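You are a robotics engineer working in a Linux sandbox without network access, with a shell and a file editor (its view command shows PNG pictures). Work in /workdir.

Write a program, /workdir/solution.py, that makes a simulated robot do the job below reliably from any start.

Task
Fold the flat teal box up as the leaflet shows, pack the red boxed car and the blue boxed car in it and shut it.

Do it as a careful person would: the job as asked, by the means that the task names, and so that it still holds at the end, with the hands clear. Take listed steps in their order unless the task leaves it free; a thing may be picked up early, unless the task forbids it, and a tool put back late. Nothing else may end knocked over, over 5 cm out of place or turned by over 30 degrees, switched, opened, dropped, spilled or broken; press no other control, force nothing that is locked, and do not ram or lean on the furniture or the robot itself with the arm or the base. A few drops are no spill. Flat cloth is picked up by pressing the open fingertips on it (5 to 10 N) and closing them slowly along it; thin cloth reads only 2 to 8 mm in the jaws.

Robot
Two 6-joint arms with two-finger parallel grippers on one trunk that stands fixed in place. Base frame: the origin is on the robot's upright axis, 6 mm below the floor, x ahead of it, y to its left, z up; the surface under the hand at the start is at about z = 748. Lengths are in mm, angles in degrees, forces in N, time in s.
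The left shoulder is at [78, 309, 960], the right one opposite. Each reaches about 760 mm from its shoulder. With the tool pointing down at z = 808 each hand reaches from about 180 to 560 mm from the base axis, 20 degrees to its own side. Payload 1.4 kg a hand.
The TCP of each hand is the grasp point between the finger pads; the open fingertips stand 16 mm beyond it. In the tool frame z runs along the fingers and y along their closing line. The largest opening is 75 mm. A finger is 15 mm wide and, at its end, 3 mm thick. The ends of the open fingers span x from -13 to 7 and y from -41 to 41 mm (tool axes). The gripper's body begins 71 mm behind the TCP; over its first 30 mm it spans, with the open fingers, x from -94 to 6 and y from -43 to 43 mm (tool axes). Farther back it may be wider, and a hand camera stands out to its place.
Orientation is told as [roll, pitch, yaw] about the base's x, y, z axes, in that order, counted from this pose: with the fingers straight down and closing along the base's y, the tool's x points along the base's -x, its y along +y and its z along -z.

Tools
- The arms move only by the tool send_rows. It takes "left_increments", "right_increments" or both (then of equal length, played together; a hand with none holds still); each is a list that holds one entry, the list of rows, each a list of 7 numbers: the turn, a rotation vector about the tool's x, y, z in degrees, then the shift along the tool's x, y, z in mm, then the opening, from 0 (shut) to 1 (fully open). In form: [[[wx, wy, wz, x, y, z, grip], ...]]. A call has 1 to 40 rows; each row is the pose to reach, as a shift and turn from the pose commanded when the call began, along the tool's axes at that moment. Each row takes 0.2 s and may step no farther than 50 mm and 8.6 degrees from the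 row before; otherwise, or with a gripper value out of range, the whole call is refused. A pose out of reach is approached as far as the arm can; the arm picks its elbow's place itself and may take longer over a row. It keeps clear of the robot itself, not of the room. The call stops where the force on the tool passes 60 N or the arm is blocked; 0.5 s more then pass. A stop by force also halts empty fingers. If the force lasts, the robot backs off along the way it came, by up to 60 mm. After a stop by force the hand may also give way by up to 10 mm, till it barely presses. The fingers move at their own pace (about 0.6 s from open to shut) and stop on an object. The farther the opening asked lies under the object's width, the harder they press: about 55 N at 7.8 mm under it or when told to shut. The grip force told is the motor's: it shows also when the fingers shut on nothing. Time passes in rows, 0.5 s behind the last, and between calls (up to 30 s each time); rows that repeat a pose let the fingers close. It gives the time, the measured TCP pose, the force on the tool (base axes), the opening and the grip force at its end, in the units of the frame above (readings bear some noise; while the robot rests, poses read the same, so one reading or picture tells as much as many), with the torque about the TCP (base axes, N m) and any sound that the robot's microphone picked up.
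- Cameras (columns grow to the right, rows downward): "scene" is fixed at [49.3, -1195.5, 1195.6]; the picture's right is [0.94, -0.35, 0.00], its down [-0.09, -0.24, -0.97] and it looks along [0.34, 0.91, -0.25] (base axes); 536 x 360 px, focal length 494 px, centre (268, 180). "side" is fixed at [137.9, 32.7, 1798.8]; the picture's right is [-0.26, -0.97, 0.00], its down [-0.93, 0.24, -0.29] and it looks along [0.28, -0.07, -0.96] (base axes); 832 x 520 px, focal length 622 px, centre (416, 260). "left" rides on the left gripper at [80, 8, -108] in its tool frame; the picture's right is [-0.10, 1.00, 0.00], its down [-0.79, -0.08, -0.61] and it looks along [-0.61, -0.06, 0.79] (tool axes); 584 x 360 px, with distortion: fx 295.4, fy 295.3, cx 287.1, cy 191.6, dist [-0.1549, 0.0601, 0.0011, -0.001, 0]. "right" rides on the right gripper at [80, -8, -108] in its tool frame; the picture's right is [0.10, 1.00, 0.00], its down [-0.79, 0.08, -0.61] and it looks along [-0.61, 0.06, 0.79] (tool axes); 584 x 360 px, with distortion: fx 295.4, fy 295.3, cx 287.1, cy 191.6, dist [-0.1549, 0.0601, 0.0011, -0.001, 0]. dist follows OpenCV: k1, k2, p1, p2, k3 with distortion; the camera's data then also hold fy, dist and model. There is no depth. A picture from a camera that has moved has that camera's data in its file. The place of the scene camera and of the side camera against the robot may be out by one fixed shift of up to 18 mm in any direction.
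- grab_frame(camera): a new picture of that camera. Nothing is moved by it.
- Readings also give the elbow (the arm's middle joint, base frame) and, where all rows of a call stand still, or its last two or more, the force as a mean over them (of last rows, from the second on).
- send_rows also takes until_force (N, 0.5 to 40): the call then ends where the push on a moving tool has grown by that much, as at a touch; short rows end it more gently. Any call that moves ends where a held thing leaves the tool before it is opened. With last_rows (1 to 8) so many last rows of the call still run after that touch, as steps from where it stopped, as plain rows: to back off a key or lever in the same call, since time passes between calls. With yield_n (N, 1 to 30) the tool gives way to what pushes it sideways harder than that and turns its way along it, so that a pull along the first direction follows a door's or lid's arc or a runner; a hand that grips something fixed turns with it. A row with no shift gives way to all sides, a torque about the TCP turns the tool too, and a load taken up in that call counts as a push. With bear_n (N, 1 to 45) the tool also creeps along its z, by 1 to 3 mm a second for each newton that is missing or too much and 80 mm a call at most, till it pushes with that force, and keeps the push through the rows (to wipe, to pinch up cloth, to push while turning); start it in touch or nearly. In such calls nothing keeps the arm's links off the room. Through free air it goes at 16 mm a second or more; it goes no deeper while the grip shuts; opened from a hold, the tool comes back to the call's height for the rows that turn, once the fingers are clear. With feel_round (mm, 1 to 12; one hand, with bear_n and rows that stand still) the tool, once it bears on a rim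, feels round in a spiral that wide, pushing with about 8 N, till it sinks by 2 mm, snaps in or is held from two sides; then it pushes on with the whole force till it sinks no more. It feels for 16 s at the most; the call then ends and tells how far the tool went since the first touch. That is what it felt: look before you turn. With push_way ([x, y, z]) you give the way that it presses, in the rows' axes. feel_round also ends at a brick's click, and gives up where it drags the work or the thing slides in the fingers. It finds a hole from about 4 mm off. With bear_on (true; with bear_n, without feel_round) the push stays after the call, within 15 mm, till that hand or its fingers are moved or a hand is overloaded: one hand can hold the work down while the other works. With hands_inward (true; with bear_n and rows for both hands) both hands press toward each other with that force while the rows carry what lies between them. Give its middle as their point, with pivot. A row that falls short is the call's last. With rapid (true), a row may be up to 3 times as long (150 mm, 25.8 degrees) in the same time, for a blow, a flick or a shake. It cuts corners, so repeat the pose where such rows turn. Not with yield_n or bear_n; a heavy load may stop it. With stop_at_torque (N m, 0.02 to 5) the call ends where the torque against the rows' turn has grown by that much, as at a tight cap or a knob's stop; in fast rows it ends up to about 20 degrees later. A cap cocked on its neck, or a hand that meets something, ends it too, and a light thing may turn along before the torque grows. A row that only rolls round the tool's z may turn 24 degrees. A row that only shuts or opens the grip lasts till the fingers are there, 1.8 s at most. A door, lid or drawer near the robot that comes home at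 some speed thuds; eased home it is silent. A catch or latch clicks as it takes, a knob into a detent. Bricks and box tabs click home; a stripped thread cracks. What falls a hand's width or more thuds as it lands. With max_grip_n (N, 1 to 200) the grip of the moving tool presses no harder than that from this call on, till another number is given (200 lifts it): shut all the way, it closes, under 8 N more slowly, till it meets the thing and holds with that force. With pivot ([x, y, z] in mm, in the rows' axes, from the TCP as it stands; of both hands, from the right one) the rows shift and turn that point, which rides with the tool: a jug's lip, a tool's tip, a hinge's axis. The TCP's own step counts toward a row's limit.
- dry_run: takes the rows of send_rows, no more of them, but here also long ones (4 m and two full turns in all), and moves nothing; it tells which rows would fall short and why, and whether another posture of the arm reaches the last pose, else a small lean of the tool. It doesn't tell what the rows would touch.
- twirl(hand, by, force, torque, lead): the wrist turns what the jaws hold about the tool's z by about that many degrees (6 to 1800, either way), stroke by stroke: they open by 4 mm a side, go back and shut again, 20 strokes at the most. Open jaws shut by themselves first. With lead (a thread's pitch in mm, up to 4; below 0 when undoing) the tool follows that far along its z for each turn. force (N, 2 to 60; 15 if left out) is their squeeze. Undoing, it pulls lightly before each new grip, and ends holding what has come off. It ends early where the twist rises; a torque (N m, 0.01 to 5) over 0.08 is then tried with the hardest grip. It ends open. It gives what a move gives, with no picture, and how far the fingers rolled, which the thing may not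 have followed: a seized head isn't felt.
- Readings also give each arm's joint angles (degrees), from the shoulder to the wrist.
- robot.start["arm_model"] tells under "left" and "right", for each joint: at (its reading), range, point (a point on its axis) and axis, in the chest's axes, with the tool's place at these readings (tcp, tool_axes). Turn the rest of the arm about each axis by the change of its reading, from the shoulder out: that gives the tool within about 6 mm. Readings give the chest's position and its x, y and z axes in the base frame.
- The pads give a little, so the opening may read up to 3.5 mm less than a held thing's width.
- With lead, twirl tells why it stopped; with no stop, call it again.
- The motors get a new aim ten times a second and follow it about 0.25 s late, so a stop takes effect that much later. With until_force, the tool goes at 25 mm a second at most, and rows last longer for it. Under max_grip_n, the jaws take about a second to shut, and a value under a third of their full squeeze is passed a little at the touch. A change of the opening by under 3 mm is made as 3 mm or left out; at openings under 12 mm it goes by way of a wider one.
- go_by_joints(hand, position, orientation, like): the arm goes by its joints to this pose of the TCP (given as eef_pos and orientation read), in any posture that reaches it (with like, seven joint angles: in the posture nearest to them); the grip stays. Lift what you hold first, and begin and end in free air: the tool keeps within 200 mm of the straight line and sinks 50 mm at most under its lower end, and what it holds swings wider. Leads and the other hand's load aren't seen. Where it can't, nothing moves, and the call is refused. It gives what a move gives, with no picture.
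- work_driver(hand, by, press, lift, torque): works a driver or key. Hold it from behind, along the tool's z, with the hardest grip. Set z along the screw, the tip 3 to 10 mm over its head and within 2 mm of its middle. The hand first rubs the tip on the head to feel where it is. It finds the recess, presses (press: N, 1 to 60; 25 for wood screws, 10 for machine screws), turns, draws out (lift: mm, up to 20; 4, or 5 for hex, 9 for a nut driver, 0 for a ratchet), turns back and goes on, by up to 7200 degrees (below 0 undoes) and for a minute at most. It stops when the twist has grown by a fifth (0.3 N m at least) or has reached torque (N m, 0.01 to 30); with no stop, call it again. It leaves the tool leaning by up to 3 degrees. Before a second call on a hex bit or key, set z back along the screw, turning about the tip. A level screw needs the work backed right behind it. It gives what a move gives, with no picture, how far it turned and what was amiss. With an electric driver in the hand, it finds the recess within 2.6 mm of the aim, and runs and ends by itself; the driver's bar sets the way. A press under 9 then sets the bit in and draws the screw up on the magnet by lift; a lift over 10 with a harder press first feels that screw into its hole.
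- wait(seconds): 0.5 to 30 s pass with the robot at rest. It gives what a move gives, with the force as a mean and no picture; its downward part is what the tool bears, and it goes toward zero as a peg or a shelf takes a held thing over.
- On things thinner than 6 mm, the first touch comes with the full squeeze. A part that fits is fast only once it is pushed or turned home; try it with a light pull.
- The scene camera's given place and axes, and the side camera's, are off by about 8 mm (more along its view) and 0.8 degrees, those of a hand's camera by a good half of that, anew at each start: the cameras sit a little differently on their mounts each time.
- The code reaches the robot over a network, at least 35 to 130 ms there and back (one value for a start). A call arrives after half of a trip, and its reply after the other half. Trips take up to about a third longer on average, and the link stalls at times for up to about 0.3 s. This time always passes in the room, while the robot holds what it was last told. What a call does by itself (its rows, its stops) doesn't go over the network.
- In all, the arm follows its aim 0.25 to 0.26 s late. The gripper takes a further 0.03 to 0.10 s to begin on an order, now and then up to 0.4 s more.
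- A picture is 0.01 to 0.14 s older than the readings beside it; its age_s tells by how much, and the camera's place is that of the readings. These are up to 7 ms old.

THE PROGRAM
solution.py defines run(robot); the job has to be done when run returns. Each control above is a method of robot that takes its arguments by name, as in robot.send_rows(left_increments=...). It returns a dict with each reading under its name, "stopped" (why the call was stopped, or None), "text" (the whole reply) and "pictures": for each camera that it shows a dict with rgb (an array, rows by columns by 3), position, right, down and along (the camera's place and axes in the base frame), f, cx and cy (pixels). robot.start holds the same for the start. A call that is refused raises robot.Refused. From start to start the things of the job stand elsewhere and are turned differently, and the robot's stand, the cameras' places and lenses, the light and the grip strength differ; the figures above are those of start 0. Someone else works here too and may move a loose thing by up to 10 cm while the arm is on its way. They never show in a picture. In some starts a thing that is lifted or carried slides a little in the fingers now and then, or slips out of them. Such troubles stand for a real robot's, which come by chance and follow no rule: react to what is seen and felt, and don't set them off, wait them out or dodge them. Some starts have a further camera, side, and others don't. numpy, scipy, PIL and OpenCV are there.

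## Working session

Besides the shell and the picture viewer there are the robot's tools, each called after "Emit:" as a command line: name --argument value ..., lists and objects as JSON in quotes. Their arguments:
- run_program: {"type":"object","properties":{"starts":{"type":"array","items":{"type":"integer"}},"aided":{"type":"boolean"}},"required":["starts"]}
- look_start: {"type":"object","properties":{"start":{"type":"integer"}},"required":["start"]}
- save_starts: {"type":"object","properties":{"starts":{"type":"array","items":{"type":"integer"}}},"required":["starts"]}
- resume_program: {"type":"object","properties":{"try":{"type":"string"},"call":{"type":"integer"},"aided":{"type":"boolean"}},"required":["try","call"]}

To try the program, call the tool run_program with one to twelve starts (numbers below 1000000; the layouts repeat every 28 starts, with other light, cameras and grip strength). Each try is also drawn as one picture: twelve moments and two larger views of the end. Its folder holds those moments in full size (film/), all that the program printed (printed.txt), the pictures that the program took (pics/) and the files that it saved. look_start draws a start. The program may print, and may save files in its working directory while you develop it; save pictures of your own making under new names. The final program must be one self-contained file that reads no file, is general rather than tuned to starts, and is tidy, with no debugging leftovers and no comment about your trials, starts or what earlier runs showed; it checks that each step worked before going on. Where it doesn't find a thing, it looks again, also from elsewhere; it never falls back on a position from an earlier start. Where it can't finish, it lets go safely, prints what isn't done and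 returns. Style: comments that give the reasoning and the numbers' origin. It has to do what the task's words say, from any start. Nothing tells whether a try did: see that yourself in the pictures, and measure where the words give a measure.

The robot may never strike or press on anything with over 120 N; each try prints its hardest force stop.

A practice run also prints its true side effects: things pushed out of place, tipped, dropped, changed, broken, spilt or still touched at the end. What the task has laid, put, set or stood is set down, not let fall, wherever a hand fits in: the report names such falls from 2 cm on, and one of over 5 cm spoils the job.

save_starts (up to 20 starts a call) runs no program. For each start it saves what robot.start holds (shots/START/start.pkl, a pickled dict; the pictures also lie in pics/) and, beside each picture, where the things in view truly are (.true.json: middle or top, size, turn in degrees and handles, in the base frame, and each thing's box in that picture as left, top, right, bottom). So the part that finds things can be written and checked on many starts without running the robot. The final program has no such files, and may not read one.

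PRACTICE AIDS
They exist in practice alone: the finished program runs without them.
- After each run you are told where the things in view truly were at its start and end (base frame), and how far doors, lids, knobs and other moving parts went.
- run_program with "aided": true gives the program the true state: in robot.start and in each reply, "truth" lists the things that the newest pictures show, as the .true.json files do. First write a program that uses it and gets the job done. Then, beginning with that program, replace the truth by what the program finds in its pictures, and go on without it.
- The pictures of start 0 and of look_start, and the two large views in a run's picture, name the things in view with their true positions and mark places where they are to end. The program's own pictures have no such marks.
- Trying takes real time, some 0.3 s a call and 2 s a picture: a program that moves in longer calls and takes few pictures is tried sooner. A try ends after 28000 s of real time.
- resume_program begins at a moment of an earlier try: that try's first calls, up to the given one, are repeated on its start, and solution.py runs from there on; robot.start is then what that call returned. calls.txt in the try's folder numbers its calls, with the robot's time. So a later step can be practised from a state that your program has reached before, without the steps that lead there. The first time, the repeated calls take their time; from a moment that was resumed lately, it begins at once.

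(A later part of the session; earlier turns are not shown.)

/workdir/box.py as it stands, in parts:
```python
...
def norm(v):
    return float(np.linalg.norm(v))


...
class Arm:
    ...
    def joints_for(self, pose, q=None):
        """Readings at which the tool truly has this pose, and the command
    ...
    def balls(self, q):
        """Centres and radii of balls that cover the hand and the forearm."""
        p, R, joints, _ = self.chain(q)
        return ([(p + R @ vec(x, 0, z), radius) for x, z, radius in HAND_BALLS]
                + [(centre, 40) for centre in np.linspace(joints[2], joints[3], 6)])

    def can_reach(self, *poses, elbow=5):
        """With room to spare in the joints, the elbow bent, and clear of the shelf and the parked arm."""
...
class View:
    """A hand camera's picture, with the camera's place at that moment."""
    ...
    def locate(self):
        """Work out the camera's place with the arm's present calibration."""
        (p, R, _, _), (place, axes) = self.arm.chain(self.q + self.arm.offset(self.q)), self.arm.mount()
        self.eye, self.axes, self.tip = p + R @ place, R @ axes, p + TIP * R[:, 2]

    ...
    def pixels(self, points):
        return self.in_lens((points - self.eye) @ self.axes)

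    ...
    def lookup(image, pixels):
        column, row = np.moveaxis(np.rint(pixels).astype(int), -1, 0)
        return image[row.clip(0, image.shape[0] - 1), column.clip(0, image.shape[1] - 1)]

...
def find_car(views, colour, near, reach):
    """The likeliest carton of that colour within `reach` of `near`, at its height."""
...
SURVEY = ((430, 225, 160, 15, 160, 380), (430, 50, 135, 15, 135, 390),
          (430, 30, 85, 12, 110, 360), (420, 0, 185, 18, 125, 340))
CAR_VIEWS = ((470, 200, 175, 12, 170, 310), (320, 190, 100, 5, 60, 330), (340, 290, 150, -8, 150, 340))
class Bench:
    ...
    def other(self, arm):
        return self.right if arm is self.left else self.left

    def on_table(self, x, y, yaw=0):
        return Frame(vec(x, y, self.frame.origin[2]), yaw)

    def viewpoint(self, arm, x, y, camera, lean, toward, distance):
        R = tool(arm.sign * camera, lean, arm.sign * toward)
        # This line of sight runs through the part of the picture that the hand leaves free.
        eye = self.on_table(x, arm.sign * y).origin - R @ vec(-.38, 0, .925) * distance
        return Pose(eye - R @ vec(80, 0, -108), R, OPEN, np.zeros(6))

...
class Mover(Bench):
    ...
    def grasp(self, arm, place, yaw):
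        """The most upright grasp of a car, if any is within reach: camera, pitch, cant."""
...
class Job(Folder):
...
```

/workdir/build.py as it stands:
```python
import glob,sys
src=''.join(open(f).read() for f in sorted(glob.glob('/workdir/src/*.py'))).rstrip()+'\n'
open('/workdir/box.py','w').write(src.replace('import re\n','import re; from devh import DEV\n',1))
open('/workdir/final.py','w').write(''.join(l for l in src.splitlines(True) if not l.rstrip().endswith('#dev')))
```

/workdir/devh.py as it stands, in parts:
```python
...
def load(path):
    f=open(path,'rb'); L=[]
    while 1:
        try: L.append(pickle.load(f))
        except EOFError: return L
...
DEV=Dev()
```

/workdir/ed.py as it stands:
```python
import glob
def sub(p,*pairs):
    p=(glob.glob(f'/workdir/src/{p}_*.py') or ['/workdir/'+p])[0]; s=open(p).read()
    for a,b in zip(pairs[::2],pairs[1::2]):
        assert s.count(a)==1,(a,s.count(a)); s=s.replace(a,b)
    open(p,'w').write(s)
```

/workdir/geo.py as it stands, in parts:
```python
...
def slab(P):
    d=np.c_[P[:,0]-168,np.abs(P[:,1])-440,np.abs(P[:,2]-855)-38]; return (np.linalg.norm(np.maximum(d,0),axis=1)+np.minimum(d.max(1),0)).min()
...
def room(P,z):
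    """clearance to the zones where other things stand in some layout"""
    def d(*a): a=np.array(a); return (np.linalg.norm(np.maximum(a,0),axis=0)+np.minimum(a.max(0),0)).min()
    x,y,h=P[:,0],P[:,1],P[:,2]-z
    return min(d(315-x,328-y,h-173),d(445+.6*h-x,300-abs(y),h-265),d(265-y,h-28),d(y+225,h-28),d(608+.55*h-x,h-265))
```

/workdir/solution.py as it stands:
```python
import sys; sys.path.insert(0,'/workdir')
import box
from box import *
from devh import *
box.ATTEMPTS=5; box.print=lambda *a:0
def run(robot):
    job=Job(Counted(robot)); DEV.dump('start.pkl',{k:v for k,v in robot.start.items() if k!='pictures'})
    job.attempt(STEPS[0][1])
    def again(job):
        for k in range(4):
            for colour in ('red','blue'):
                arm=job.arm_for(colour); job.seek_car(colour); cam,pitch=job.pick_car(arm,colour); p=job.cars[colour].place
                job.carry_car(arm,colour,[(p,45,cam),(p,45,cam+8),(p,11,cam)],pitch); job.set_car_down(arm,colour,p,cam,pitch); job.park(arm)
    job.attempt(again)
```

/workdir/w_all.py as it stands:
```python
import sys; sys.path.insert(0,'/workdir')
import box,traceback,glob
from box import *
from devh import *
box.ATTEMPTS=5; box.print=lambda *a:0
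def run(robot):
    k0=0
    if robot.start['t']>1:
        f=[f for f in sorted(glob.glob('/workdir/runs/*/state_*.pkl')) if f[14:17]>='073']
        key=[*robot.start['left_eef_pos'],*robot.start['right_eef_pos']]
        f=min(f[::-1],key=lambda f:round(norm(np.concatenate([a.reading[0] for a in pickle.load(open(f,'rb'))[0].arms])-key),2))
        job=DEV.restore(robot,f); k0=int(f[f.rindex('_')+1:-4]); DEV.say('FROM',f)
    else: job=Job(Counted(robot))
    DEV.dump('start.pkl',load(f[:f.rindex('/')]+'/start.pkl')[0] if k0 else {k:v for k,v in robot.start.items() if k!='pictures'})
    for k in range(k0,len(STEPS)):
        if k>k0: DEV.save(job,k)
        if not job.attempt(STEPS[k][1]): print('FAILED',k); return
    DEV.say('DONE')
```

View /workdir/runs/102_start25/film.png

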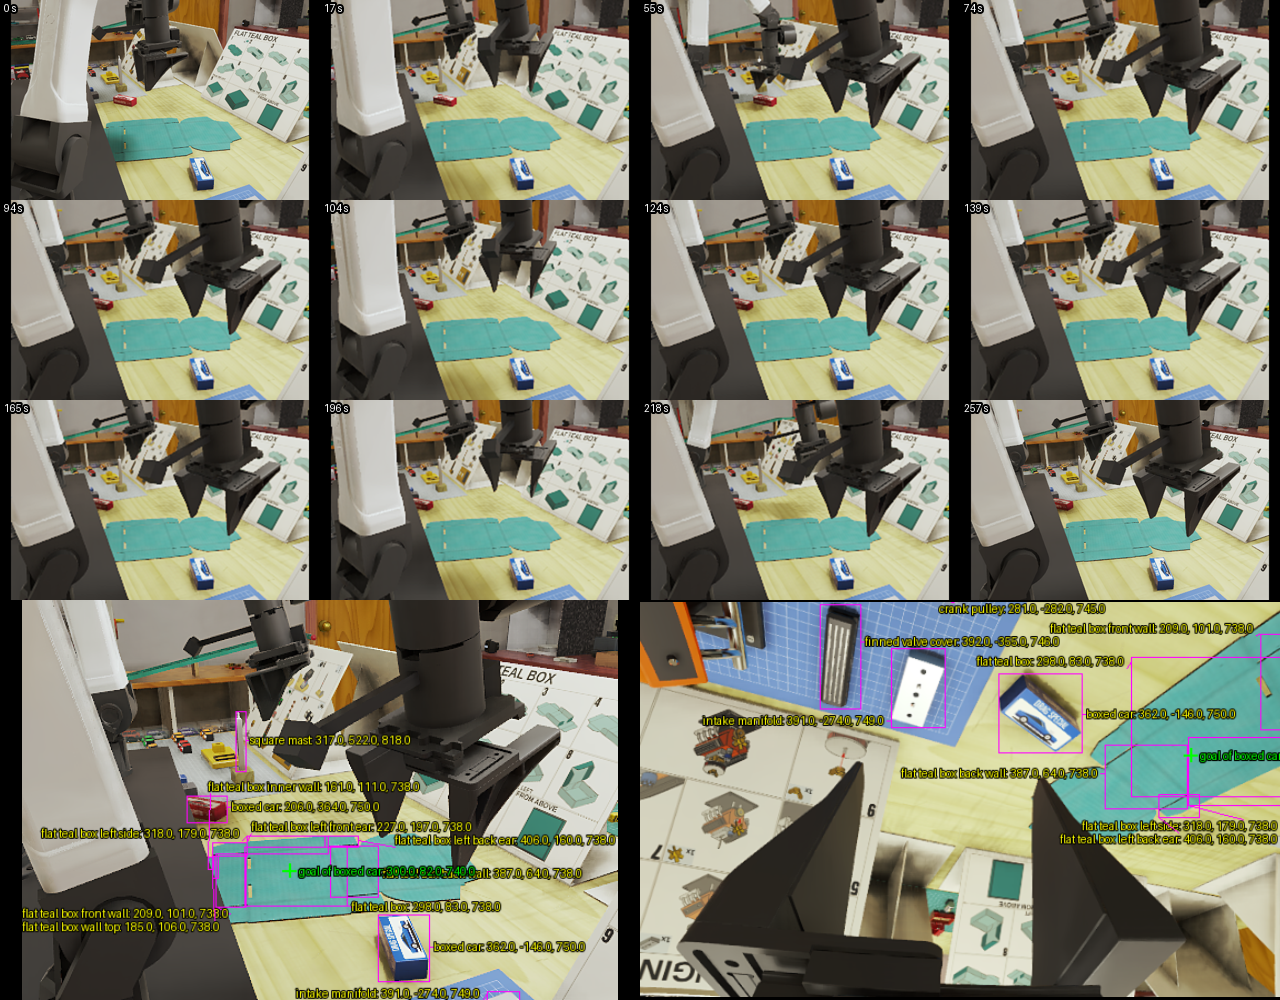

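```bash
cd /workdir && cat > t48.py <<'EOF'
import pickle,lay,geo
from box import *
class R: pass
R.start=pickle.load(open('shots/6/start.pkl','rb')); j=Job(R); pic=R.start['pictures']['left']; a=j.left
j.right.q=j.right.joints_for(j.viewpoint(j.right,*SURVEY[0]))[0]; a.neighbour=j.right.balls(j.right.q)
P=np.array([(x,y,760) for x in range(110,740,10) for y in range(-100,540,10)],float)
base=View(a,pic)
def cover(vp):
    pose=j.viewpoint(a,*vp); q=a.joints_for(pose)[0]; base.q=q; base.locate()
    px=base.pixels(P); ok=base.lookup(base.free,px)
    e=base.eye; t=(817-P[:,2])/(e[2]-P[:,2]); t2=(893-P[:,2])/(e[2]-P[:,2])
    ok&=(P[:,0]+t*(e[0]-P[:,0])>168)&(P[:,0]+t2*(e[0]-P[:,0])>168)&(np.linalg.norm((P-e)[:,:2],axis=1)<1.1*(e[2]-760))
    return ok,q,pose
if __name__=='__main__':
    import sys
    vps=CAR_VIEWS+SURVEY[1:3]+tuple(eval(s) for s in sys.argv[1:])
    M=np.full(len(P),'.')
    for k,vp in reversed(list(enumerate(vps))):
        ok,q,pose=cover(vp); M[ok]=str(k); C=np.concatenate(geo.arm('left',q,75)); print(k,vp,q.round(),pose.p.round(),base.eye.round(),a.can_reach(pose),'room',round(geo.room(C,740)),'slab',round(geo.slab(C)))
    M=M.reshape(-1,64)
    for i in range(len(M)-1,-1,-2): print(110+10*i,''.join(M[i][::-1]))
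EOF
python t48.py
```

```text
4 (430, 30, 85, 12, 110, 360) [ 28.  23.  82.  65.  82. -67.] [419. 129. 949.] [ 427.  228. 1041.] True room 142 slab 213
3 (430, 50, 135, 15, 135, 390) [ 30.   6. 101.  59.  86. -15.] [337. 143. 966.] [ 268.  223. 1050.] True room 159 slab 151
2 (340, 290, 150, -8, 150, 340) [  6.  13.  98.  76.  93. -24.] [323. 300. 951.] [ 271.  339. 1069.] True room 22 slab 135
1 (320, 190, 100, 5, 60, 330) [ 16.   5. 110.  67.  85. -64.] [321. 249. 933.] [ 319.  338. 1035.] True room 67 slab 114
0 (470, 200, 175, 12, 170, 310) [ 14.  17. 101.  50.  91.   9.] [397. 210. 907.] [297. 228. 996.] True room 72 slab 143
730 ................................................................
710 ................................................................
690 ...........................................4444.................
670 ..........................................44444444..............
650 ..........................................4444444444............
630 .........................................4444444444444..........
610 .........................................444444444444444........
590 ........22222.............1111111........4444444444444444.......
570 ...22222222222.......3331111111111111333334444444444444444......
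550 222222222222222.....331111100000000001133333344444444444444.....
530 222222222222222....00000111000000000000000333433344444444.......
510 22222222222222220000000000100000000000000002333333334444........
490 2222222222222000000000000000000000000000000000003333334444444...
470 2222222222200000000000000000000000000000000000000033333344444...
450 2222222222000000000000000000000000000000000000000000333334444...
430 22222222000000000000000000000000000000000000000000000333333444..
410 22222222220000000000000000000000000000000000000000000033333344..
390 2222222222222200000000000000000000000000000000000000000333333...
370 .222222222222222222222211111000000000000000000000000000033333...
350 ....2222222222222222222111111111111111000000000000000000333333..
330 .......22222222222222222111111111111111111111110000000333333333.
310 ..........22222222222222111111111111111111111111112223333333333.
290 .............22222222222111111111111111111111111112222333333333.
270 ................22222222111111111111111111111111112222333333333.
250 ...................22222111111111111111111111111122222333333333.
230 .....................222111111111111111122222222222223333333333.
210 ........................111111111111111112222222222223333333333.
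190 ........................11111111111111111111222222222333333333..
170 ........................11111111111111111111112222223333333333..
150 ........................111111111111111111111222222..33333333...
130 .........................111111111111111111.....................
110 ................................................................
```

```bash
cd /workdir && cat > t49.py <<'EOF'
from t48 import *
import random
random.seed(1)
for name,reg,xs,ys in (('near',(P[:,0]>=130)&(P[:,0]<=340)&(P[:,1]>=200)&(P[:,1]<=500),range(200,340,10),range(250,420,10)),('far',(P[:,0]>=490)&(P[:,0]<=680)&(P[:,1]>=40)&(P[:,1]<=400),range(480,640,10),range(100,300,10))):
    res=[]
    for _ in range(2500):
        cam=random.choice(range(40,300,10))
        vp=(random.choice(xs),random.choice(ys),cam,random.choice(range(0,35,5)),random.choice(range(0,360,30)),random.choice((300,320,340,360)))
        try: ok,q,pose=cover(vp)
        except Trouble: continue
        if ok[reg].mean()<.6 or not a.can_reach(pose): continue
        C=np.concatenate(geo.arm('left',q,75)); r=geo.room(C,745)
        if r>22 and geo.slab(C)>20: res.append((round(ok[reg].mean(),2),vp,q.round().tolist(),round(r),round(geo.slab(C))))
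    for r in sorted(res)[::-1][:8]: print(name,r)
EOF
python t49.py
```

```text
near (np.float64(0.88), (250, 290, 40, 25, 270, 360), [40.0, 3.0, 113.0, 80.0, 109.0, -97.0], 86, 104)
near (np.float64(0.86), (300, 350, 70, 20, 270, 360), [17.0, -1.0, 114.0, 73.0, 109.0, -92.0], 35, 126)
near (np.float64(0.85), (300, 360, 70, 15, 240, 360), [5.0, -19.0, 126.0, 66.0, 104.0, -106.0], 39, 103)
near (np.float64(0.85), (260, 310, 50, 15, 270, 340), [22.0, -9.0, 123.0, 71.0, 104.0, -107.0], 51, 97)
near (np.float64(0.85), (250, 380, 80, 15, 300, 360), [-1.0, -4.0, 114.0, 77.0, 103.0, -100.0], 27, 103)
near (np.float64(0.84), (320, 260, 50, 10, 270, 360), [20.0, 4.0, 105.0, 75.0, 99.0, -110.0], 51, 152)
near (np.float64(0.84), (290, 320, 290, 0, 240, 340), [-4.0, -8.0, 120.0, 68.0, 90.0, 106.0], 35, 106)
near (np.float64(0.84), (280, 320, 290, 5, 150, 360), [-7.0, -18.0, 123.0, 71.0, 87.0, 103.0], 49, 95)
far (np.float64(0.87), (510, 240, 230, 5, 90, 340), [4.0, 42.0, 55.0, 83.0, 85.0, 54.0], 39, 247)
far (np.float64(0.87), (490, 270, 230, 10, 90, 340), [-4.0, 36.0, 65.0, 79.0, 80.0, 46.0], 30, 257)
far (np.float64(0.86), (510, 140, 150, 5, 210, 360), [23.0, 40.0, 54.0, 83.0, 94.0, -7.0], 134, 244)
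far (np.float64(0.86), (500, 210, 250, 15, 90, 360), [0.0, 39.0, 58.0, 83.0, 75.0, 70.0], 44, 253)
far (np.float64(0.85), (580, 210, 180, 10, 210, 320), [14.0, 51.0, 44.0, 78.0, 97.0, 14.0], 65, 227)
far (np.float64(0.85), (540, 190, 160, 5, 150, 340), [12.0, 43.0, 54.0, 79.0, 88.0, -8.0], 71, 244)
far (np.float64(0.83), (630, 290, 200, 15, 210, 360), [8.0, 47.0, 47.0, 75.0, 99.0, 27.0], 22, 239)
far (np.float64(0.83), (520, 140, 240, 25, 120, 360), [4.0, 19.0, 95.0, 52.0, 70.0, 67.0], 61, 239)
```

```bash
cd /workdir && python t48.py "(260,310,50,15,270,340)" "(540,210,200,5,150,340)" | cut -c1-140; cat > t50.py <<'EOF'
from t48 import *
for a in j.arms:
  o=j.other(a); a.neighbour=o.balls(o.joints_for(j.viewpoint(o,*SURVEY[0]))[0])
a=j.left
for z in (733,750):
  print('z',z)
  for x in (640,620,600,580,560,280,260,240,220,200,180):
    print(x,' '.join(''.join((lambda g:'.' if not g else str(int(np.hypot(*g[1:])/8+.5)))(j.grasp(a,vec(x,y,z),yaw)) for yaw in range(0,180,30)) for y in range(450,0,-50)))
EOF
python t50.py
```

```text
6 (540, 210, 200, 5, 150, 340) [10. 42. 55. 78. 88. 30.] [478. 202. 943.] [ 392.  187. 1046.] True room 56 slab 247
5 (260, 310, 50, 15, 270, 340) [  22.   -9.  123.   71.  104. -107.] [292. 293. 949.] [ 349.  319. 1068.] True room 52 slab 97
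4 (430, 30, 85, 12, 110, 360) [ 28.  23.  82.  65.  82. -67.] [419. 129. 949.] [ 427.  228. 1041.] True room 142 slab 213
3 (430, 50, 135, 15, 135, 390) [ 30.   6. 101.  59.  86. -15.] [337. 143. 966.] [ 268.  223. 1050.] True room 159 slab 151
2 (340, 290, 150, -8, 150, 340) [  6.  13.  98.  76.  93. -24.] [323. 300. 951.] [ 271.  339. 1069.] True room 22 slab 135
1 (320, 190, 100, 5, 60, 330) [ 16.   5. 110.  67.  85. -64.] [321. 249. 933.] [ 319.  338. 1035.] True room 67 slab 114
0 (470, 200, 175, 12, 170, 310) [ 14.  17. 101.  50.  91.   9.] [397. 210. 907.] [297. 228. 996.] True room 72 slab 143
730 ................................................................
710 ................................................................
690 .........................6666666666666.....4444.................
670 ....................666666666666666666....44444444..............
650 ....................6666666666666666666...44444444446...........
630 .....................666666666666666666..44444444444446.........
610 ......................66666666666666666664444444444444446.......
590 ........22222..........666111111166666666444444444444444466.....
570 ...22222222222666....3331111111111111333334444444444444444666...
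550 22222222222222266666331111100000000001133333344444444444444666..
530 222222222222222666600000111000000000000000333433344444444666666.
510 22222222222222220000000000100000000000000002333333334444666666..
490 2222222222222000000000000000000000000000000000003333334444444...
470 2222222222200000000000000000000000000000000000000033333344444...
450 2222222222000000000000000000000000000000000000000000333334444...
430 22222222000000000000000000000000000000000000000000000333333444..
410 22222222220000000000000000000000000000000000000000000033333344..
390 2222222222222200000000000000000000000000000000000000000333333...
370 .222222222222222222222211111000000000000000000000000000033333...
350 ....2222222222222222222111111111111111000000000000000000333333..
330 .......22222222222222222111111111111111111111110000000333333333.
310 ..........22222222222222111111111111111111111111112223333333333.
290 ..........55522222222222111111111111111111111111112222333333333.
270 ........5555555522222222111111111111111111111111112222333333333.
250 ......555555555555522222111111111111111111111111122222333333333.
230 ....55555555555555555222111111111111111122222222222223333333333.
210 .55555555555555555555555111111111111111112222222222223333333333.
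190 55555555555555555555555511111111111111111111222222222333333333..
170 55555555555555555555555511111111111111111111112222223333333333..
150 5555555555555555555...55111111111111111111111222222..33333333...
130 5555555555555555555.....511111111111111111155...................
110 ................................................................
z 733
640 333223 333223 332223 332223 332223 332233 332233 43.234 4...44
620 333223 332112 322112 222122 321122 321123 332233 332233 43.244
600 222112 222112 222112 221112 221122 221122 221122 332133 33.233
580 222112 221001 111001 111011 110011 210012 221122 221122 322133
560 111001 111001 111001 110001 110011 110011 110011 211122 221122
280 110000 110001 110001 110001 110001 110001 100001 200001 200001
260 320002 220002 220002 220002 220002 220002 320002 320002 320002
240 43101. 431012 331013 331013 331013 421013 4.1013 ..1014 ..101.
220 ..2... .422.. 442223 442224 432224 ...224 ....2. ....3. ....3.
200 ...... ..4... ..4... ...... ....4. ....4. ...... ...... ......
180 ...... ...... ...... ...... ...... ...... ...... ...... ......
z 750
640 443223 333223 332223 332223 332223 332233 432234 44..34 4...44
620 333223 332213 332112 322222 321123 331223 332233 332233 43.244
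600 332112 222112 222112 221112 221122 221122 321123 332233 33.233
580 222112 221101 211101 111111 210111 210112 221122 221122 322233
560 111001 111001 111001 111011 110011 110011 110011 221122 221123
280 110000 110001 110001 110001 110001 110001 100001 200001 200001
260 320002 220002 220002 220002 220002 220002 320002 320002 320002
240 43101. 331012 331013 331013 331013 321013 4.1013 3.1013 ..101.
220 .42... 4422.. 432223 432223 432223 4..224 ....24 ....3. ....3.
200 ...... ..4... .44... .4...4 ....44 ....4. ...... ...... ......
180 ...... ...... ...... ...... ...... ...... ...... ...... ......
```

```bash
cd /workdir && python - <<'EOF'
from ed import sub
sub('g','''CAR_VIEWS = ((470, 200, 175, 12, 170, 310), (320, 190, 100, 5, 60, 330), (340, 290, 150, -8, 150, 340))
''','''CAR_VIEWS = ((470, 200, 175, 12, 170, 310), (320, 190, 100, 5, 60, 330), (260, 310, 50, 15, 270, 340),
             (340, 290, 150, -8, 150, 340), (540, 210, 200, 5, 150, 340))
''','''find_car(views, colour, self.on_table(400, 180 * arm.sign).origin, 280)
                DEV''','''find_car(views, colour, self.on_table(400, 190 * arm.sign).origin, 300)
                DEV''')
EOF
python build.py; cp w_all.py solution.py
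```

```text
(no output)
```

Emit:
run_program --starts '[25,16,0,1,3,4,5,6,8,9,14,15]' --aided true

```text
start 25: the program ran to its end; ended at 960 s after 535 calls; force stops 0; side effects: none; picture: runs/108_start25/film.png
truly, at the start (base frame, mm): flat teal box middle [298.0, 83.0, 738.0], turned -102.0 degrees; boxed car middle [300.0, 368.0, 750.0], turned -48.0 degrees; flat teal box inside top [300.0, 82.0, 740.0], turned -102.0 degrees; boxed car middle [362.0, -146.0, 750.0], turned 77.0 degrees; flat teal box right side middle [278.0, -13.0, 738.0], turned to 0.0 degrees (shut 90.0, open 0.0); flat teal box right front ear middle [187.0, 6.0, 738.0], turned to -0.0 degrees (shut 90.0, open 0.0); flat teal box right back ear middle [367.0, -32.0, 738.0], turned to 0.0 degrees (shut 90.0, open 0.0); flat teal box front wall middle [209.0, 101.0, 738.0], turned to -0.0 degrees (shut 90.0, open 0.0); flat teal box back wall middle [387.0, 64.0, 738.0], turned to -0.0 degrees (shut 90.0, open 0.0); flat teal box wall top middle [185.0, 106.0, 738.0], turned to -0.0 degrees (shut 90.0, open 0.0); flat teal box inner wall middle [161.0, 111.0, 738.0], turned to 0.0 degrees (shut 90.0, open 0.0); flat teal box right lid wing middle [456.0, -40.0, 738.0], turned to 0.0 degrees (shut 90.0, open 0.0); flat teal box left side middle [318.0, 179.0, 738.0], turned to 0.0 degrees (shut 90.0, open 0.0); flat teal box lid middle [471.0, 47.0, 738.0], turned to -0.0 degrees (shut 90.0, open 0.0); flat teal box left front ear middle [227.0, 197.0, 738.0], turned to -0.0 degrees (shut 90.0, open 0.0); flat teal box left back ear middle [406.0, 160.0, 738.0], turned to 0.0 degrees (shut 90.0, open 0.0)
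truly, at the end (base frame, mm): flat teal box middle [334.0, 27.0, 738.0], turned -158.0 degrees; boxed car middle [365.0, 31.0, 753.0], turned -68.0 degrees; flat teal box inside top [335.0, 25.0, 740.0], turned -158.0 degrees; carburetor middle [282.0, -362.0, 750.0], turned -86.0 degrees; intake manifold middle [391.0, -274.0, 749.0], turned -86.0 degrees; finned valve cover middle [392.0, -355.0, 746.0], turned -86.0 degrees; flat teal box wall top middle [309.0, 88.0, 782.0], turned to 83.4 degrees (shut 90.0, open 0.0); flat teal box left front ear middle [356.0, 107.0, 760.0], turned to 89.5 degrees (shut 90.0, open 0.0); flat teal box front wall middle [308.0, 91.0, 760.0], turned to 89.3 degrees (shut 90.0, open 0.0); flat teal box lid flap middle [313.0, 81.0, 765.0], turned to 86.8 degrees (shut 90.0, open 0.0); flat teal box inner wall middle [311.0, 85.0, 761.0], turned to 95.6 degrees (shut 90.0, open 0.0); flat teal box right front ear middle [263.0, 69.0, 760.0], turned to 89.5 degrees (shut 90.0, open 0.0); flat teal box right back ear middle [310.0, -54.0, 760.0], turned to 89.5 degrees (shut 90.0, open 0.0); flat teal box left lid wing middle [403.0, 50.0, 765.0], turned to 89.1 degrees (shut 90.0, open 0.0); flat teal box left side middle [405.0, 56.0, 760.0], turned to 89.0 degrees (shut 90.0, open 0.0); flat teal box lid middle [337.0, 20.0, 782.0], turned to 92.6 degrees (shut 90.0, open 0.0)
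truly, parts that move: flat teal box right side turns from 90 (shut) to 0 (open) degrees: 0 at the start, 0 to 134.7 on the way, 89 at the end; flat teal box right front ear turns from 90 (shut) to 0 (open) degrees: -0 at the start, -1.1 to 146.1 on the way, 89.5 at the end; flat teal box right back ear turns from 90 (shut) to 0 (open) degrees: 0 at the start, -1.5 to 172 on the way, 89.5 at the end; flat teal box front wall turns from 90 (shut) to 0 (open) degrees: -0 at the start, -0 to 90.7 on the way, 89.3 at the end; flat teal box back wall turns from 90 (shut) to 0 (open) degrees: -0 at the start, -1 to 90.6 on the way, 87 at the end; flat teal box wall top turns from 90 (shut) to 0 (open) degrees: -0 at the start, -0 to 98.7 on the way, 83.4 at the end; flat teal box inner wall turns from 90 (shut) to 0 (open) degrees: 0 at the start, 0 to 119.9 on the way, 95.6 at the end; flat teal box right lid wing turns from 90 (shut) to 0 (open) degrees: 0 at the start, -0.2 to 172 on the way, 89 at the end

start 16: the program ran to its end; ended at 902 s after 521 calls; force stops 0; side effects: none; picture: runs/108_start16/film.png
truly, at the start (base frame, mm): flat teal box middle [316.0, -48.0, 736.0], turned -104.0 degrees; boxed car middle [474.0, 129.0, 747.0], turned -169.0 degrees; flat teal box inside top [318.0, -48.0, 737.0], turned -104.0 degrees; boxed car middle [332.0, -304.0, 747.0], turned 126.0 degrees; flat teal box right back ear middle [380.0, -164.0, 736.0], turned to 0.0 degrees (shut 90.0, open 0.0); flat teal box right side middle [293.0, -143.0, 736.0], turned to 0.0 degrees (shut 90.0, open 0.0); square mast middle [415.0, 353.0, 821.0], turned -94.0 degrees; flat teal box right lid wing middle [469.0, -176.0, 736.0], turned to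 0.0 degrees (shut 90.0, open 0.0); flat teal box back wall middle [404.0, -69.0, 736.0], turned to -0.0 degrees (shut 90.0, open 0.0); block battery middle [278.0, 402.0, 745.0], turned -94.0 degrees; flat teal box right front ear middle [203.0, -121.0, 736.0], turned to -0.0 degrees (shut 90.0, open 0.0); knurled top nut middle [273.0, 477.0, 746.0], turned 176.0 degrees; flat teal box lid middle [487.0, -90.0, 736.0], turned to -0.0 degrees (shut 90.0, open 0.0); battery cover middle [273.0, 322.0, 747.0], turned -94.0 degrees; flat teal box front wall middle [228.0, -27.0, 736.0], turned to -0.0 degrees (shut 90.0, open 0.0); white lamp pod middle [275.0, 568.0, 746.0], turned -94.0 degrees
truly, at the end (base frame, mm): flat teal box middle [328.0, 32.0, 736.0], turned -159.0 degrees; boxed car middle [359.0, 41.0, 750.0], turned 111.0 degrees; flat teal box inside top [329.0, 30.0, 737.0], turned -159.0 degrees; boxed car middle [296.0, 20.0, 750.0], turned -69.0 degrees; square mast middle [415.0, 353.0, 821.0], turned -94.0 degrees; battery cover middle [273.0, 322.0, 747.0], turned -94.0 degrees; flat teal box wall top middle [304.0, 94.0, 780.0], turned to 79.8 degrees (shut 90.0, open 0.0); flat teal box left front ear middle [350.0, 111.0, 758.0], turned to 89.5 degrees (shut 90.0, open 0.0); block battery middle [278.0, 402.0, 745.0], turned -94.0 degrees; flat teal box front wall middle [303.0, 97.0, 758.0], turned to 89.4 degrees (shut 90.0, open 0.0); flat teal box inner wall middle [306.0, 90.0, 759.0], turned to 99.1 degrees (shut 90.0, open 0.0); flat teal box lid flap middle [307.0, 86.0, 760.0], turned to 85.8 degrees (shut 90.0, open 0.0); flat teal box right front ear middle [258.0, 75.0, 758.0], turned to 89.5 degrees (shut 90.0, open 0.0); intake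 manifold middle [383.0, -447.0, 746.0], turned -94.0 degrees; flat teal box left side middle [400.0, 60.0, 758.0], turned to 89.3 degrees (shut 90.0, open 0.0); flat teal box left lid wing middle [396.0, 54.0, 762.0], turned to 92.0 degrees (shut 90.0, open 0.0)
truly, parts that move: flat teal box right back ear turns from 90 (shut) to 0 (open) degrees: 0 at the start, -0.7 to 172 on the way, 89.3 at the end; flat teal box right side turns from 90 (shut) to 0 (open) degrees: 0 at the start, 0 to 134.1 on the way, 89.3 at the end; flat teal box right lid wing turns from 90 (shut) to 0 (open) degrees: 0 at the start, 0 to 172 on the way, 90.9 at the end; flat teal box back wall turns from 90 (shut) to 0 (open) degrees: -0 at the start, -1.3 to 90.6 on the way, 87.1 at the end; flat teal box right front ear turns from 90 (shut) to 0 (open) degrees: -0 at the start, -0.1 to 148.3 on the way, 89.5 at the end; flat teal box lid turns from 90 (shut) to 0 (open) degrees: -0 at the start, -0.8 to 93.7 on the way, 93.7 at the end; flat teal box front wall turns from 90 (shut) to 0 (open) degrees: -0 at the start, -0 to 90.7 on the way, 89.4 at the end; flat teal box left front ear turns from 90 (shut) to 0 (open) degrees: -0 at the start, -49.3 to 153.1 on the way, 89.5 at the end

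start 0: the program ran to its end; ended at 840 s after 492 calls; force stops 0; side effects: none; picture: runs/108_start0/film.png
truly, at the start (base frame, mm): flat teal box middle [366.0, -64.0, 747.0], turned -62.0 degrees; boxed car middle [387.0, 179.0, 760.0], turned -87.0 degrees; flat teal box inside top [367.0, -63.0, 749.0], turned -62.0 degrees; boxed car middle [489.0, -230.0, 760.0], turned -131.0 degrees; square mast middle [350.0, 336.0, 830.0], turned -86.0 degrees; crank pulley middle [318.0, -469.0, 755.0], turned -86.0 degrees; carburetor middle [319.0, -549.0, 758.0], turned -86.0 degrees; start tree base middle [333.0, 505.0, 766.0], turned -86.0 degrees; knurled top nut middle [192.0, 440.0, 757.0], turned -176.0 degrees; block battery middle [207.0, 366.0, 756.0], turned -86.0 degrees; white lamp pod middle [182.0, 529.0, 758.0], turned -86.0 degrees; battery cover middle [213.0, 286.0, 759.0], turned -86.0 degrees; intake manifold middle [428.0, -461.0, 758.0], turned -86.0 degrees; finned valve cover middle [429.0, -541.0, 755.0], turned -86.0 degrees; start tree leaflet middle [531.0, 519.0, 879.0], turned -86.0 degrees; flat teal box right front ear middle [330.0, -194.0, 747.0], turned to -0.0 degrees (shut 90.0, open 0.0)
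truly, at the end (base frame, mm): flat teal box middle [340.0, 37.0, 747.0], turned -156.0 degrees; boxed car middle [367.0, 46.0, 763.0], turned -65.0 degrees; flat teal box inside top [341.0, 35.0, 749.0], turned -156.0 degrees; boxed car middle [317.0, 22.0, 763.0], turned -66.0 degrees; square mast middle [350.0, 336.0, 830.0], turned -86.0 degrees; battery cover middle [213.0, 286.0, 759.0], turned -86.0 degrees; flat teal box wall top middle [313.0, 97.0, 791.0], turned to 81.1 degrees (shut 90.0, open 0.0); flat teal box left front ear middle [358.0, 118.0, 769.0], turned to 89.5 degrees (shut 90.0, open 0.0); block battery middle [207.0, 366.0, 756.0], turned -86.0 degrees; flat teal box front wall middle [311.0, 100.0, 769.0], turned to 89.4 degrees (shut 90.0, open 0.0); flat teal box lid flap middle [316.0, 90.0, 774.0], turned to 86.9 degrees (shut 90.0, open 0.0); flat teal box inner wall middle [314.0, 94.0, 770.0], turned to 97.8 degrees (shut 90.0, open 0.0); flat teal box right front ear middle [267.0, 77.0, 769.0], turned to 89.5 degrees (shut 90.0, open 0.0); flat teal box left lid wing middle [407.0, 63.0, 775.0], turned to 90.4 degrees (shut 90.0, open 0.0); crank pulley middle [318.0, -469.0, 755.0], turned -86.0 degrees; flat teal box right back ear middle [319.0, -45.0, 769.0], turned to 89.4 degrees (shut 90.0, open 0.0)
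truly, parts that move: flat teal box right front ear turns from 90 (shut) to 0 (open) degrees: -0 at the start, -0 to 147.5 on the way, 89.5 at the end; flat teal box inner wall turns from 90 (shut) to 0 (open) degrees: 0 at the start, 0 to 120 on the way, 97.8 at the end; flat teal box right side turns from 90 (shut) to 0 (open) degrees: 0 at the start, 0 to 126.5 on the way, 89 at the end; flat teal box wall top turns from 90 (shut) to 0 (open) degrees: -0 at the start, -0 to 84.9 on the way, 81.1 at the end; flat teal box front wall turns from 90 (shut) to 0 (open) degrees: -0 at the start, -0 to 90.7 on the way, 89.4 at the end; flat teal box left back ear turns from 90 (shut) to 0 (open) degrees: 0 at the start, -45.8 to 172 on the way, 89.4 at the end; flat teal box left side turns from 90 (shut) to 0 (open) degrees: 0 at the start, 0 to 151.7 on the way, 89 at the end; flat teal box left lid wing turns from 90 (shut) to 0 (open) degrees: 0 at the start, 0 to 172 on the way, 90.4 at the end

start 1: the program ran to its end; ended at 904 s after 520 calls; force stops 1, the hardest at 60 N; side effects: none; picture: runs/108_start1/film.png
truly, at the start (base frame, mm): flat teal box middle [365.0, 24.0, 739.0], turned -106.0 degrees; boxed car middle [324.0, 232.0, 750.0], turned -9.0 degrees; flat teal box inside top [367.0, 23.0, 740.0], turned -106.0 degrees; boxed car middle [481.0, -252.0, 751.0], turned -96.0 degrees; flat teal box left front ear middle [303.0, 143.0, 739.0], turned to -0.0 degrees (shut 90.0, open 0.0); flat teal box left side middle [392.0, 118.0, 739.0], turned to 0.0 degrees (shut 90.0, open 0.0); carburetor middle [314.0, -427.0, 750.0], turned -91.0 degrees; flat teal box front wall middle [278.0, 49.0, 739.0], turned to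 -0.0 degrees (shut 90.0, open 0.0); flat teal box wall top middle [254.0, 55.0, 739.0], turned to -0.0 degrees (shut 90.0, open 0.0); crank pulley middle [320.0, -347.0, 746.0], turned -91.0 degrees; flat teal box left back ear middle [479.0, 93.0, 739.0], turned to 0.0 degrees (shut 90.0, open 0.0); flat teal box inner wall middle [230.0, 62.0, 739.0], turned to 0.0 degrees (shut 90.0, open 0.0); finned valve cover middle [424.0, -428.0, 747.0], turned -91.0 degrees; square mast middle [424.0, 452.0, 823.0], turned -91.0 degrees; battery cover middle [283.0, 414.0, 750.0], turned -91.0 degrees; flat teal box back wall middle [452.0, -1.0, 739.0], turned to -0.0 degrees (shut 90.0, open 0.0)
truly, at the end (base frame, mm): flat teal box middle [336.0, 37.0, 739.0], turned -156.0 degrees; boxed car middle [365.0, 45.0, 753.0], turned -66.0 degrees; flat teal box inside top [336.0, 36.0, 740.0], turned -156.0 degrees; boxed car middle [310.0, 22.0, 753.0], turned -66.0 degrees; crank pulley middle [320.0, -347.0, 746.0], turned -91.0 degrees; flat teal box wall top middle [309.0, 98.0, 783.0], turned to 79.2 degrees (shut 90.0, open 0.0); battery cover middle [283.0, 414.0, 750.0], turned -91.0 degrees; flat teal box left front ear middle [354.0, 118.0, 760.0], turned to 89.5 degrees (shut 90.0, open 0.0); square mast middle [424.0, 452.0, 823.0], turned -91.0 degrees; intake manifold middle [430.0, -349.0, 749.0], turned -91.0 degrees; flat teal box front wall middle [307.0, 101.0, 760.0], turned to 89.4 degrees (shut 90.0, open 0.0); flat teal box inner wall middle [310.0, 94.0, 762.0], turned to 99.7 degrees (shut 90.0, open 0.0); carburetor middle [314.0, -427.0, 750.0], turned -91.0 degrees; flat teal box lid flap middle [312.0, 90.0, 759.0], turned to 84.1 degrees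 (shut 90.0, open 0.0); flat teal box right front ear middle [264.0, 77.0, 760.0], turned to 89.5 degrees (shut 90.0, open 0.0); finned valve cover middle [424.0, -428.0, 747.0], turned -91.0 degrees
truly, parts that move: flat teal box left front ear turns from 90 (shut) to 0 (open) degrees: -0 at the start, -75.1 to 146.6 on the way, 89.5 at the end; flat teal box left side turns from 90 (shut) to 0 (open) degrees: 0 at the start, 0 to 160 on the way, 89.7 at the end; flat teal box front wall turns from 90 (shut) to 0 (open) degrees: -0 at the start, -0 to 90.7 on the way, 89.4 at the end; flat teal box wall top turns from 90 (shut) to 0 (open) degrees: -0 at the start, -0 to 83.4 on the way, 79.2 at the end; flat teal box left back ear turns from 90 (shut) to 0 (open) degrees: 0 at the start, -75.1 to 172 on the way, 89.4 at the end; flat teal box inner wall turns from 90 (shut) to 0 (open) degrees: 0 at the start, 0 to 119.3 on the way, 99.7 at the end; flat teal box back wall turns from 90 (shut) to 0 (open) degrees: -0 at the start, -1.2 to 90.6 on the way, 87.3 at the end; flat teal box right side turns from 90 (shut) to 0 (open) degrees: 0 at the start, 0 to 139.7 on the way, 89.7 at the end

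start 3: the program ran to its end; ended at 852 s after 484 calls; force stops 0; side effects: none; picture: runs/108_start3/film.png
truly, at the start (base frame, mm): flat teal box middle [362.0, 52.0, 741.0], turned -73.0 degrees; boxed car middle [386.0, 266.0, 755.0], turned -136.0 degrees; flat teal box inside top [364.0, 53.0, 743.0], turned -73.0 degrees; boxed car middle [335.0, -150.0, 755.0], turned 76.0 degrees; flat teal box right front ear middle [302.0, -68.0, 741.0], turned to -0.0 degrees (shut 90.0, open 0.0); flat teal box wall top middle [252.0, 19.0, 741.0], turned to -0.0 degrees (shut 90.0, open 0.0); flat teal box inner wall middle [228.0, 11.0, 741.0], turned to 0.0 degrees (shut 90.0, open 0.0); flat teal box front wall middle [275.0, 26.0, 741.0], turned to -0.0 degrees (shut 90.0, open 0.0); flat teal box left side middle [334.0, 146.0, 741.0], turned to 0.0 degrees (shut 90.0, open 0.0); flat teal box right side middle [391.0, -42.0, 741.0], turned to 0.0 degrees (shut 90.0, open 0.0); flat teal box left back ear middle [420.0, 172.0, 741.0], turned to 0.0 degrees (shut 90.0, open 0.0); battery cover middle [287.0, 392.0, 752.0], turned -92.0 degrees; flat teal box left front ear middle [245.0, 119.0, 741.0], turned to -0.0 degrees (shut 90.0, open 0.0); square mast middle [429.0, 426.0, 820.0], turned -92.0 degrees; flat teal box left lid wing middle [508.0, 189.0, 741.0], turned to 0.0 degrees (shut 90.0, open 0.0); flat teal box back wall middle [449.0, 79.0, 741.0], turned to -0.0 degrees (shut 90.0, open 0.0)
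truly, at the end (base frame, mm): flat teal box middle [340.0, 30.0, 741.0], turned -157.0 degrees; boxed car middle [369.0, 38.0, 758.0], turned 113.0 degrees; flat teal box inside top [341.0, 29.0, 743.0], turned -157.0 degrees; boxed car middle [316.0, 15.0, 758.0], turned 113.0 degrees; crank pulley middle [304.0, -369.0, 748.0], turned -92.0 degrees; square mast middle [429.0, 426.0, 820.0], turned -92.0 degrees; battery cover middle [287.0, 392.0, 752.0], turned -92.0 degrees; flat teal box wall top middle [314.0, 91.0, 785.0], turned to 81.6 degrees (shut 90.0, open 0.0); intake manifold middle [414.0, -374.0, 751.0], turned -92.0 degrees; flat teal box left front ear middle [360.0, 110.0, 763.0], turned to 89.5 degrees (shut 90.0, open 0.0); flat teal box front wall middle [313.0, 94.0, 763.0], turned to 89.4 degrees (shut 90.0, open 0.0); flat teal box inner wall middle [316.0, 88.0, 764.0], turned to 97.3 degrees (shut 90.0, open 0.0); flat teal box lid flap middle [317.0, 83.0, 761.0], turned to 83.9 degrees (shut 90.0, open 0.0); carburetor middle [295.0, -449.0, 752.0], turned -92.0 degrees; flat teal box right front ear middle [269.0, 71.0, 763.0], turned to 89.5 degrees (shut 90.0, open 0.0); flat teal box right back ear middle [318.0, -51.0, 763.0], turned to 89.6 degrees (shut 90.0, open 0.0)
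truly, parts that move: flat teal box right front ear turns from 90 (shut) to 0 (open) degrees: -0 at the start, -0.3 to 147.1 on the way, 89.5 at the end; flat teal box wall top turns from 90 (shut) to 0 (open) degrees: -0 at the start, -0 to 83.8 on the way, 81.6 at the end; flat teal box inner wall turns from 90 (shut) to 0 (open) degrees: 0 at the start, 0 to 119.3 on the way, 97.3 at the end; flat teal box front wall turns from 90 (shut) to 0 (open) degrees: -0 at the start, -0 to 90.7 on the way, 89.4 at the end; flat teal box left side turns from 90 (shut) to 0 (open) degrees: 0 at the start, 0 to 158.9 on the way, 89.7 at the end; flat teal box right side turns from 90 (shut) to 0 (open) degrees: 0 at the start, 0 to 134.2 on the way, 89.7 at the end; flat teal box left back ear turns from 90 (shut) to 0 (open) degrees: 0 at the start, -71.1 to 172 on the way, 89.6 at the end; flat teal box left front ear turns from 90 (shut) to 0 (open) degrees: -0 at the start, -71.1 to 143.6 on the way, 89.5 at the end

start 4: the program ran to its end; ended at 825 s after 451 calls; force stops 0; side effects: none; picture: runs/108_start4/film.png
truly, at the start (base frame, mm): flat teal box middle [339.0, 36.0, 736.0], turned -61.0 degrees; boxed car middle [287.0, 291.0, 749.0], turned -170.0 degrees; flat teal box inside top [340.0, 36.0, 738.0], turned -61.0 degrees; boxed car middle [424.0, -173.0, 749.0], turned -78.0 degrees; finned valve cover middle [395.0, -417.0, 744.0], turned -89.0 degrees; flat teal box left back ear middle [371.0, 165.0, 736.0], turned to 0.0 degrees (shut 90.0, open 0.0); carburetor middle [285.0, -419.0, 748.0], turned -89.0 degrees; flat teal box left side middle [292.0, 122.0, 736.0], turned to 0.0 degrees (shut 90.0, open 0.0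); flat teal box left lid wing middle [454.0, 199.0, 736.0], turned to 0.0 degrees (shut 90.0, open 0.0); flat teal box back wall middle [419.0, 79.0, 736.0], turned to -0.0 degrees (shut 90.0, open 0.0); intake manifold middle [398.0, -337.0, 746.0], turned -89.0 degrees; model engine leaflet middle [576.0, -544.0, 868.0], turned -89.0 degrees; crank pulley middle [288.0, -339.0, 743.0], turned -89.0 degrees; flat teal box lid middle [494.0, 120.0, 736.0], turned to -0.0 degrees (shut 90.0, open 0.0); flat teal box left front ear middle [210.0, 77.0, 736.0], turned to -0.0 degrees (shut 90.0, open 0.0); square mast middle [364.0, 463.0, 820.0], turned -89.0 degrees
truly, at the end (base frame, mm): flat teal box middle [344.0, 35.0, 736.0], turned -157.0 degrees; boxed car middle [374.0, 43.0, 752.0], turned 113.0 degrees; flat teal box inside top [345.0, 34.0, 738.0], turned -157.0 degrees; boxed car middle [322.0, 18.0, 752.0], turned -68.0 degrees; crank pulley middle [288.0, -339.0, 743.0], turned -89.0 degrees; intake manifold middle [398.0, -337.0, 746.0], turned -89.0 degrees; square mast middle [364.0, 463.0, 820.0], turned -89.0 degrees; flat teal box wall top middle [318.0, 96.0, 780.0], turned to 83.1 degrees (shut 90.0, open 0.0); flat teal box left front ear middle [364.0, 116.0, 758.0], turned to 89.5 degrees (shut 90.0, open 0.0); flat teal box front wall middle [317.0, 99.0, 758.0], turned to 89.4 degrees (shut 90.0, open 0.0); carburetor middle [285.0, -419.0, 748.0], turned -89.0 degrees; flat teal box inner wall middle [320.0, 93.0, 759.0], turned to 95.9 degrees (shut 90.0, open 0.0); finned valve cover middle [395.0, -417.0, 744.0], turned -89.0 degrees; flat teal box lid flap middle [322.0, 88.0, 756.0], turned to 83.9 degrees (shut 90.0, open 0.0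); battery cover middle [224.0, 420.0, 748.0], turned -89.0 degrees; flat teal box right front ear middle [273.0, 76.0, 758.0], turned to 89.5 degrees (shut 90.0, open 0.0)
truly, parts that move: flat teal box left back ear turns from 90 (shut) to 0 (open) degrees: 0 at the start, -49.2 to 172 on the way, 89.3 at the end; flat teal box left side turns from 90 (shut) to 0 (open) degrees: 0 at the start, 0 to 152.8 on the way, 89.8 at the end; flat teal box left lid wing turns from 90 (shut) to 0 (open) degrees: 0 at the start, 0 to 172 on the way, 92.3 at the end; flat teal box back wall turns from 90 (shut) to 0 (open) degrees: -0 at the start, -1.8 to 90.7 on the way, 87.3 at the end; flat teal box lid turns from 90 (shut) to 0 (open) degrees: -0 at the start, -0.1 to 95.7 on the way, 95.7 at the end; flat teal box left front ear turns from 90 (shut) to 0 (open) degrees: -0 at the start, -49.3 to 147 on the way, 89.5 at the end; flat teal box right front ear turns from 90 (shut) to 0 (open) degrees: -0 at the start, -0 to 144.8 on the way, 89.5 at the end; flat teal box front wall turns from 90 (shut) to 0 (open) degrees: -0 at the start, -0 to 90.8 on the way, 89.4 at the end

start 5: the program ran to its end; ended at 970 s after 518 calls; force stops 0; side effects: none; picture: runs/108_start5/film.png
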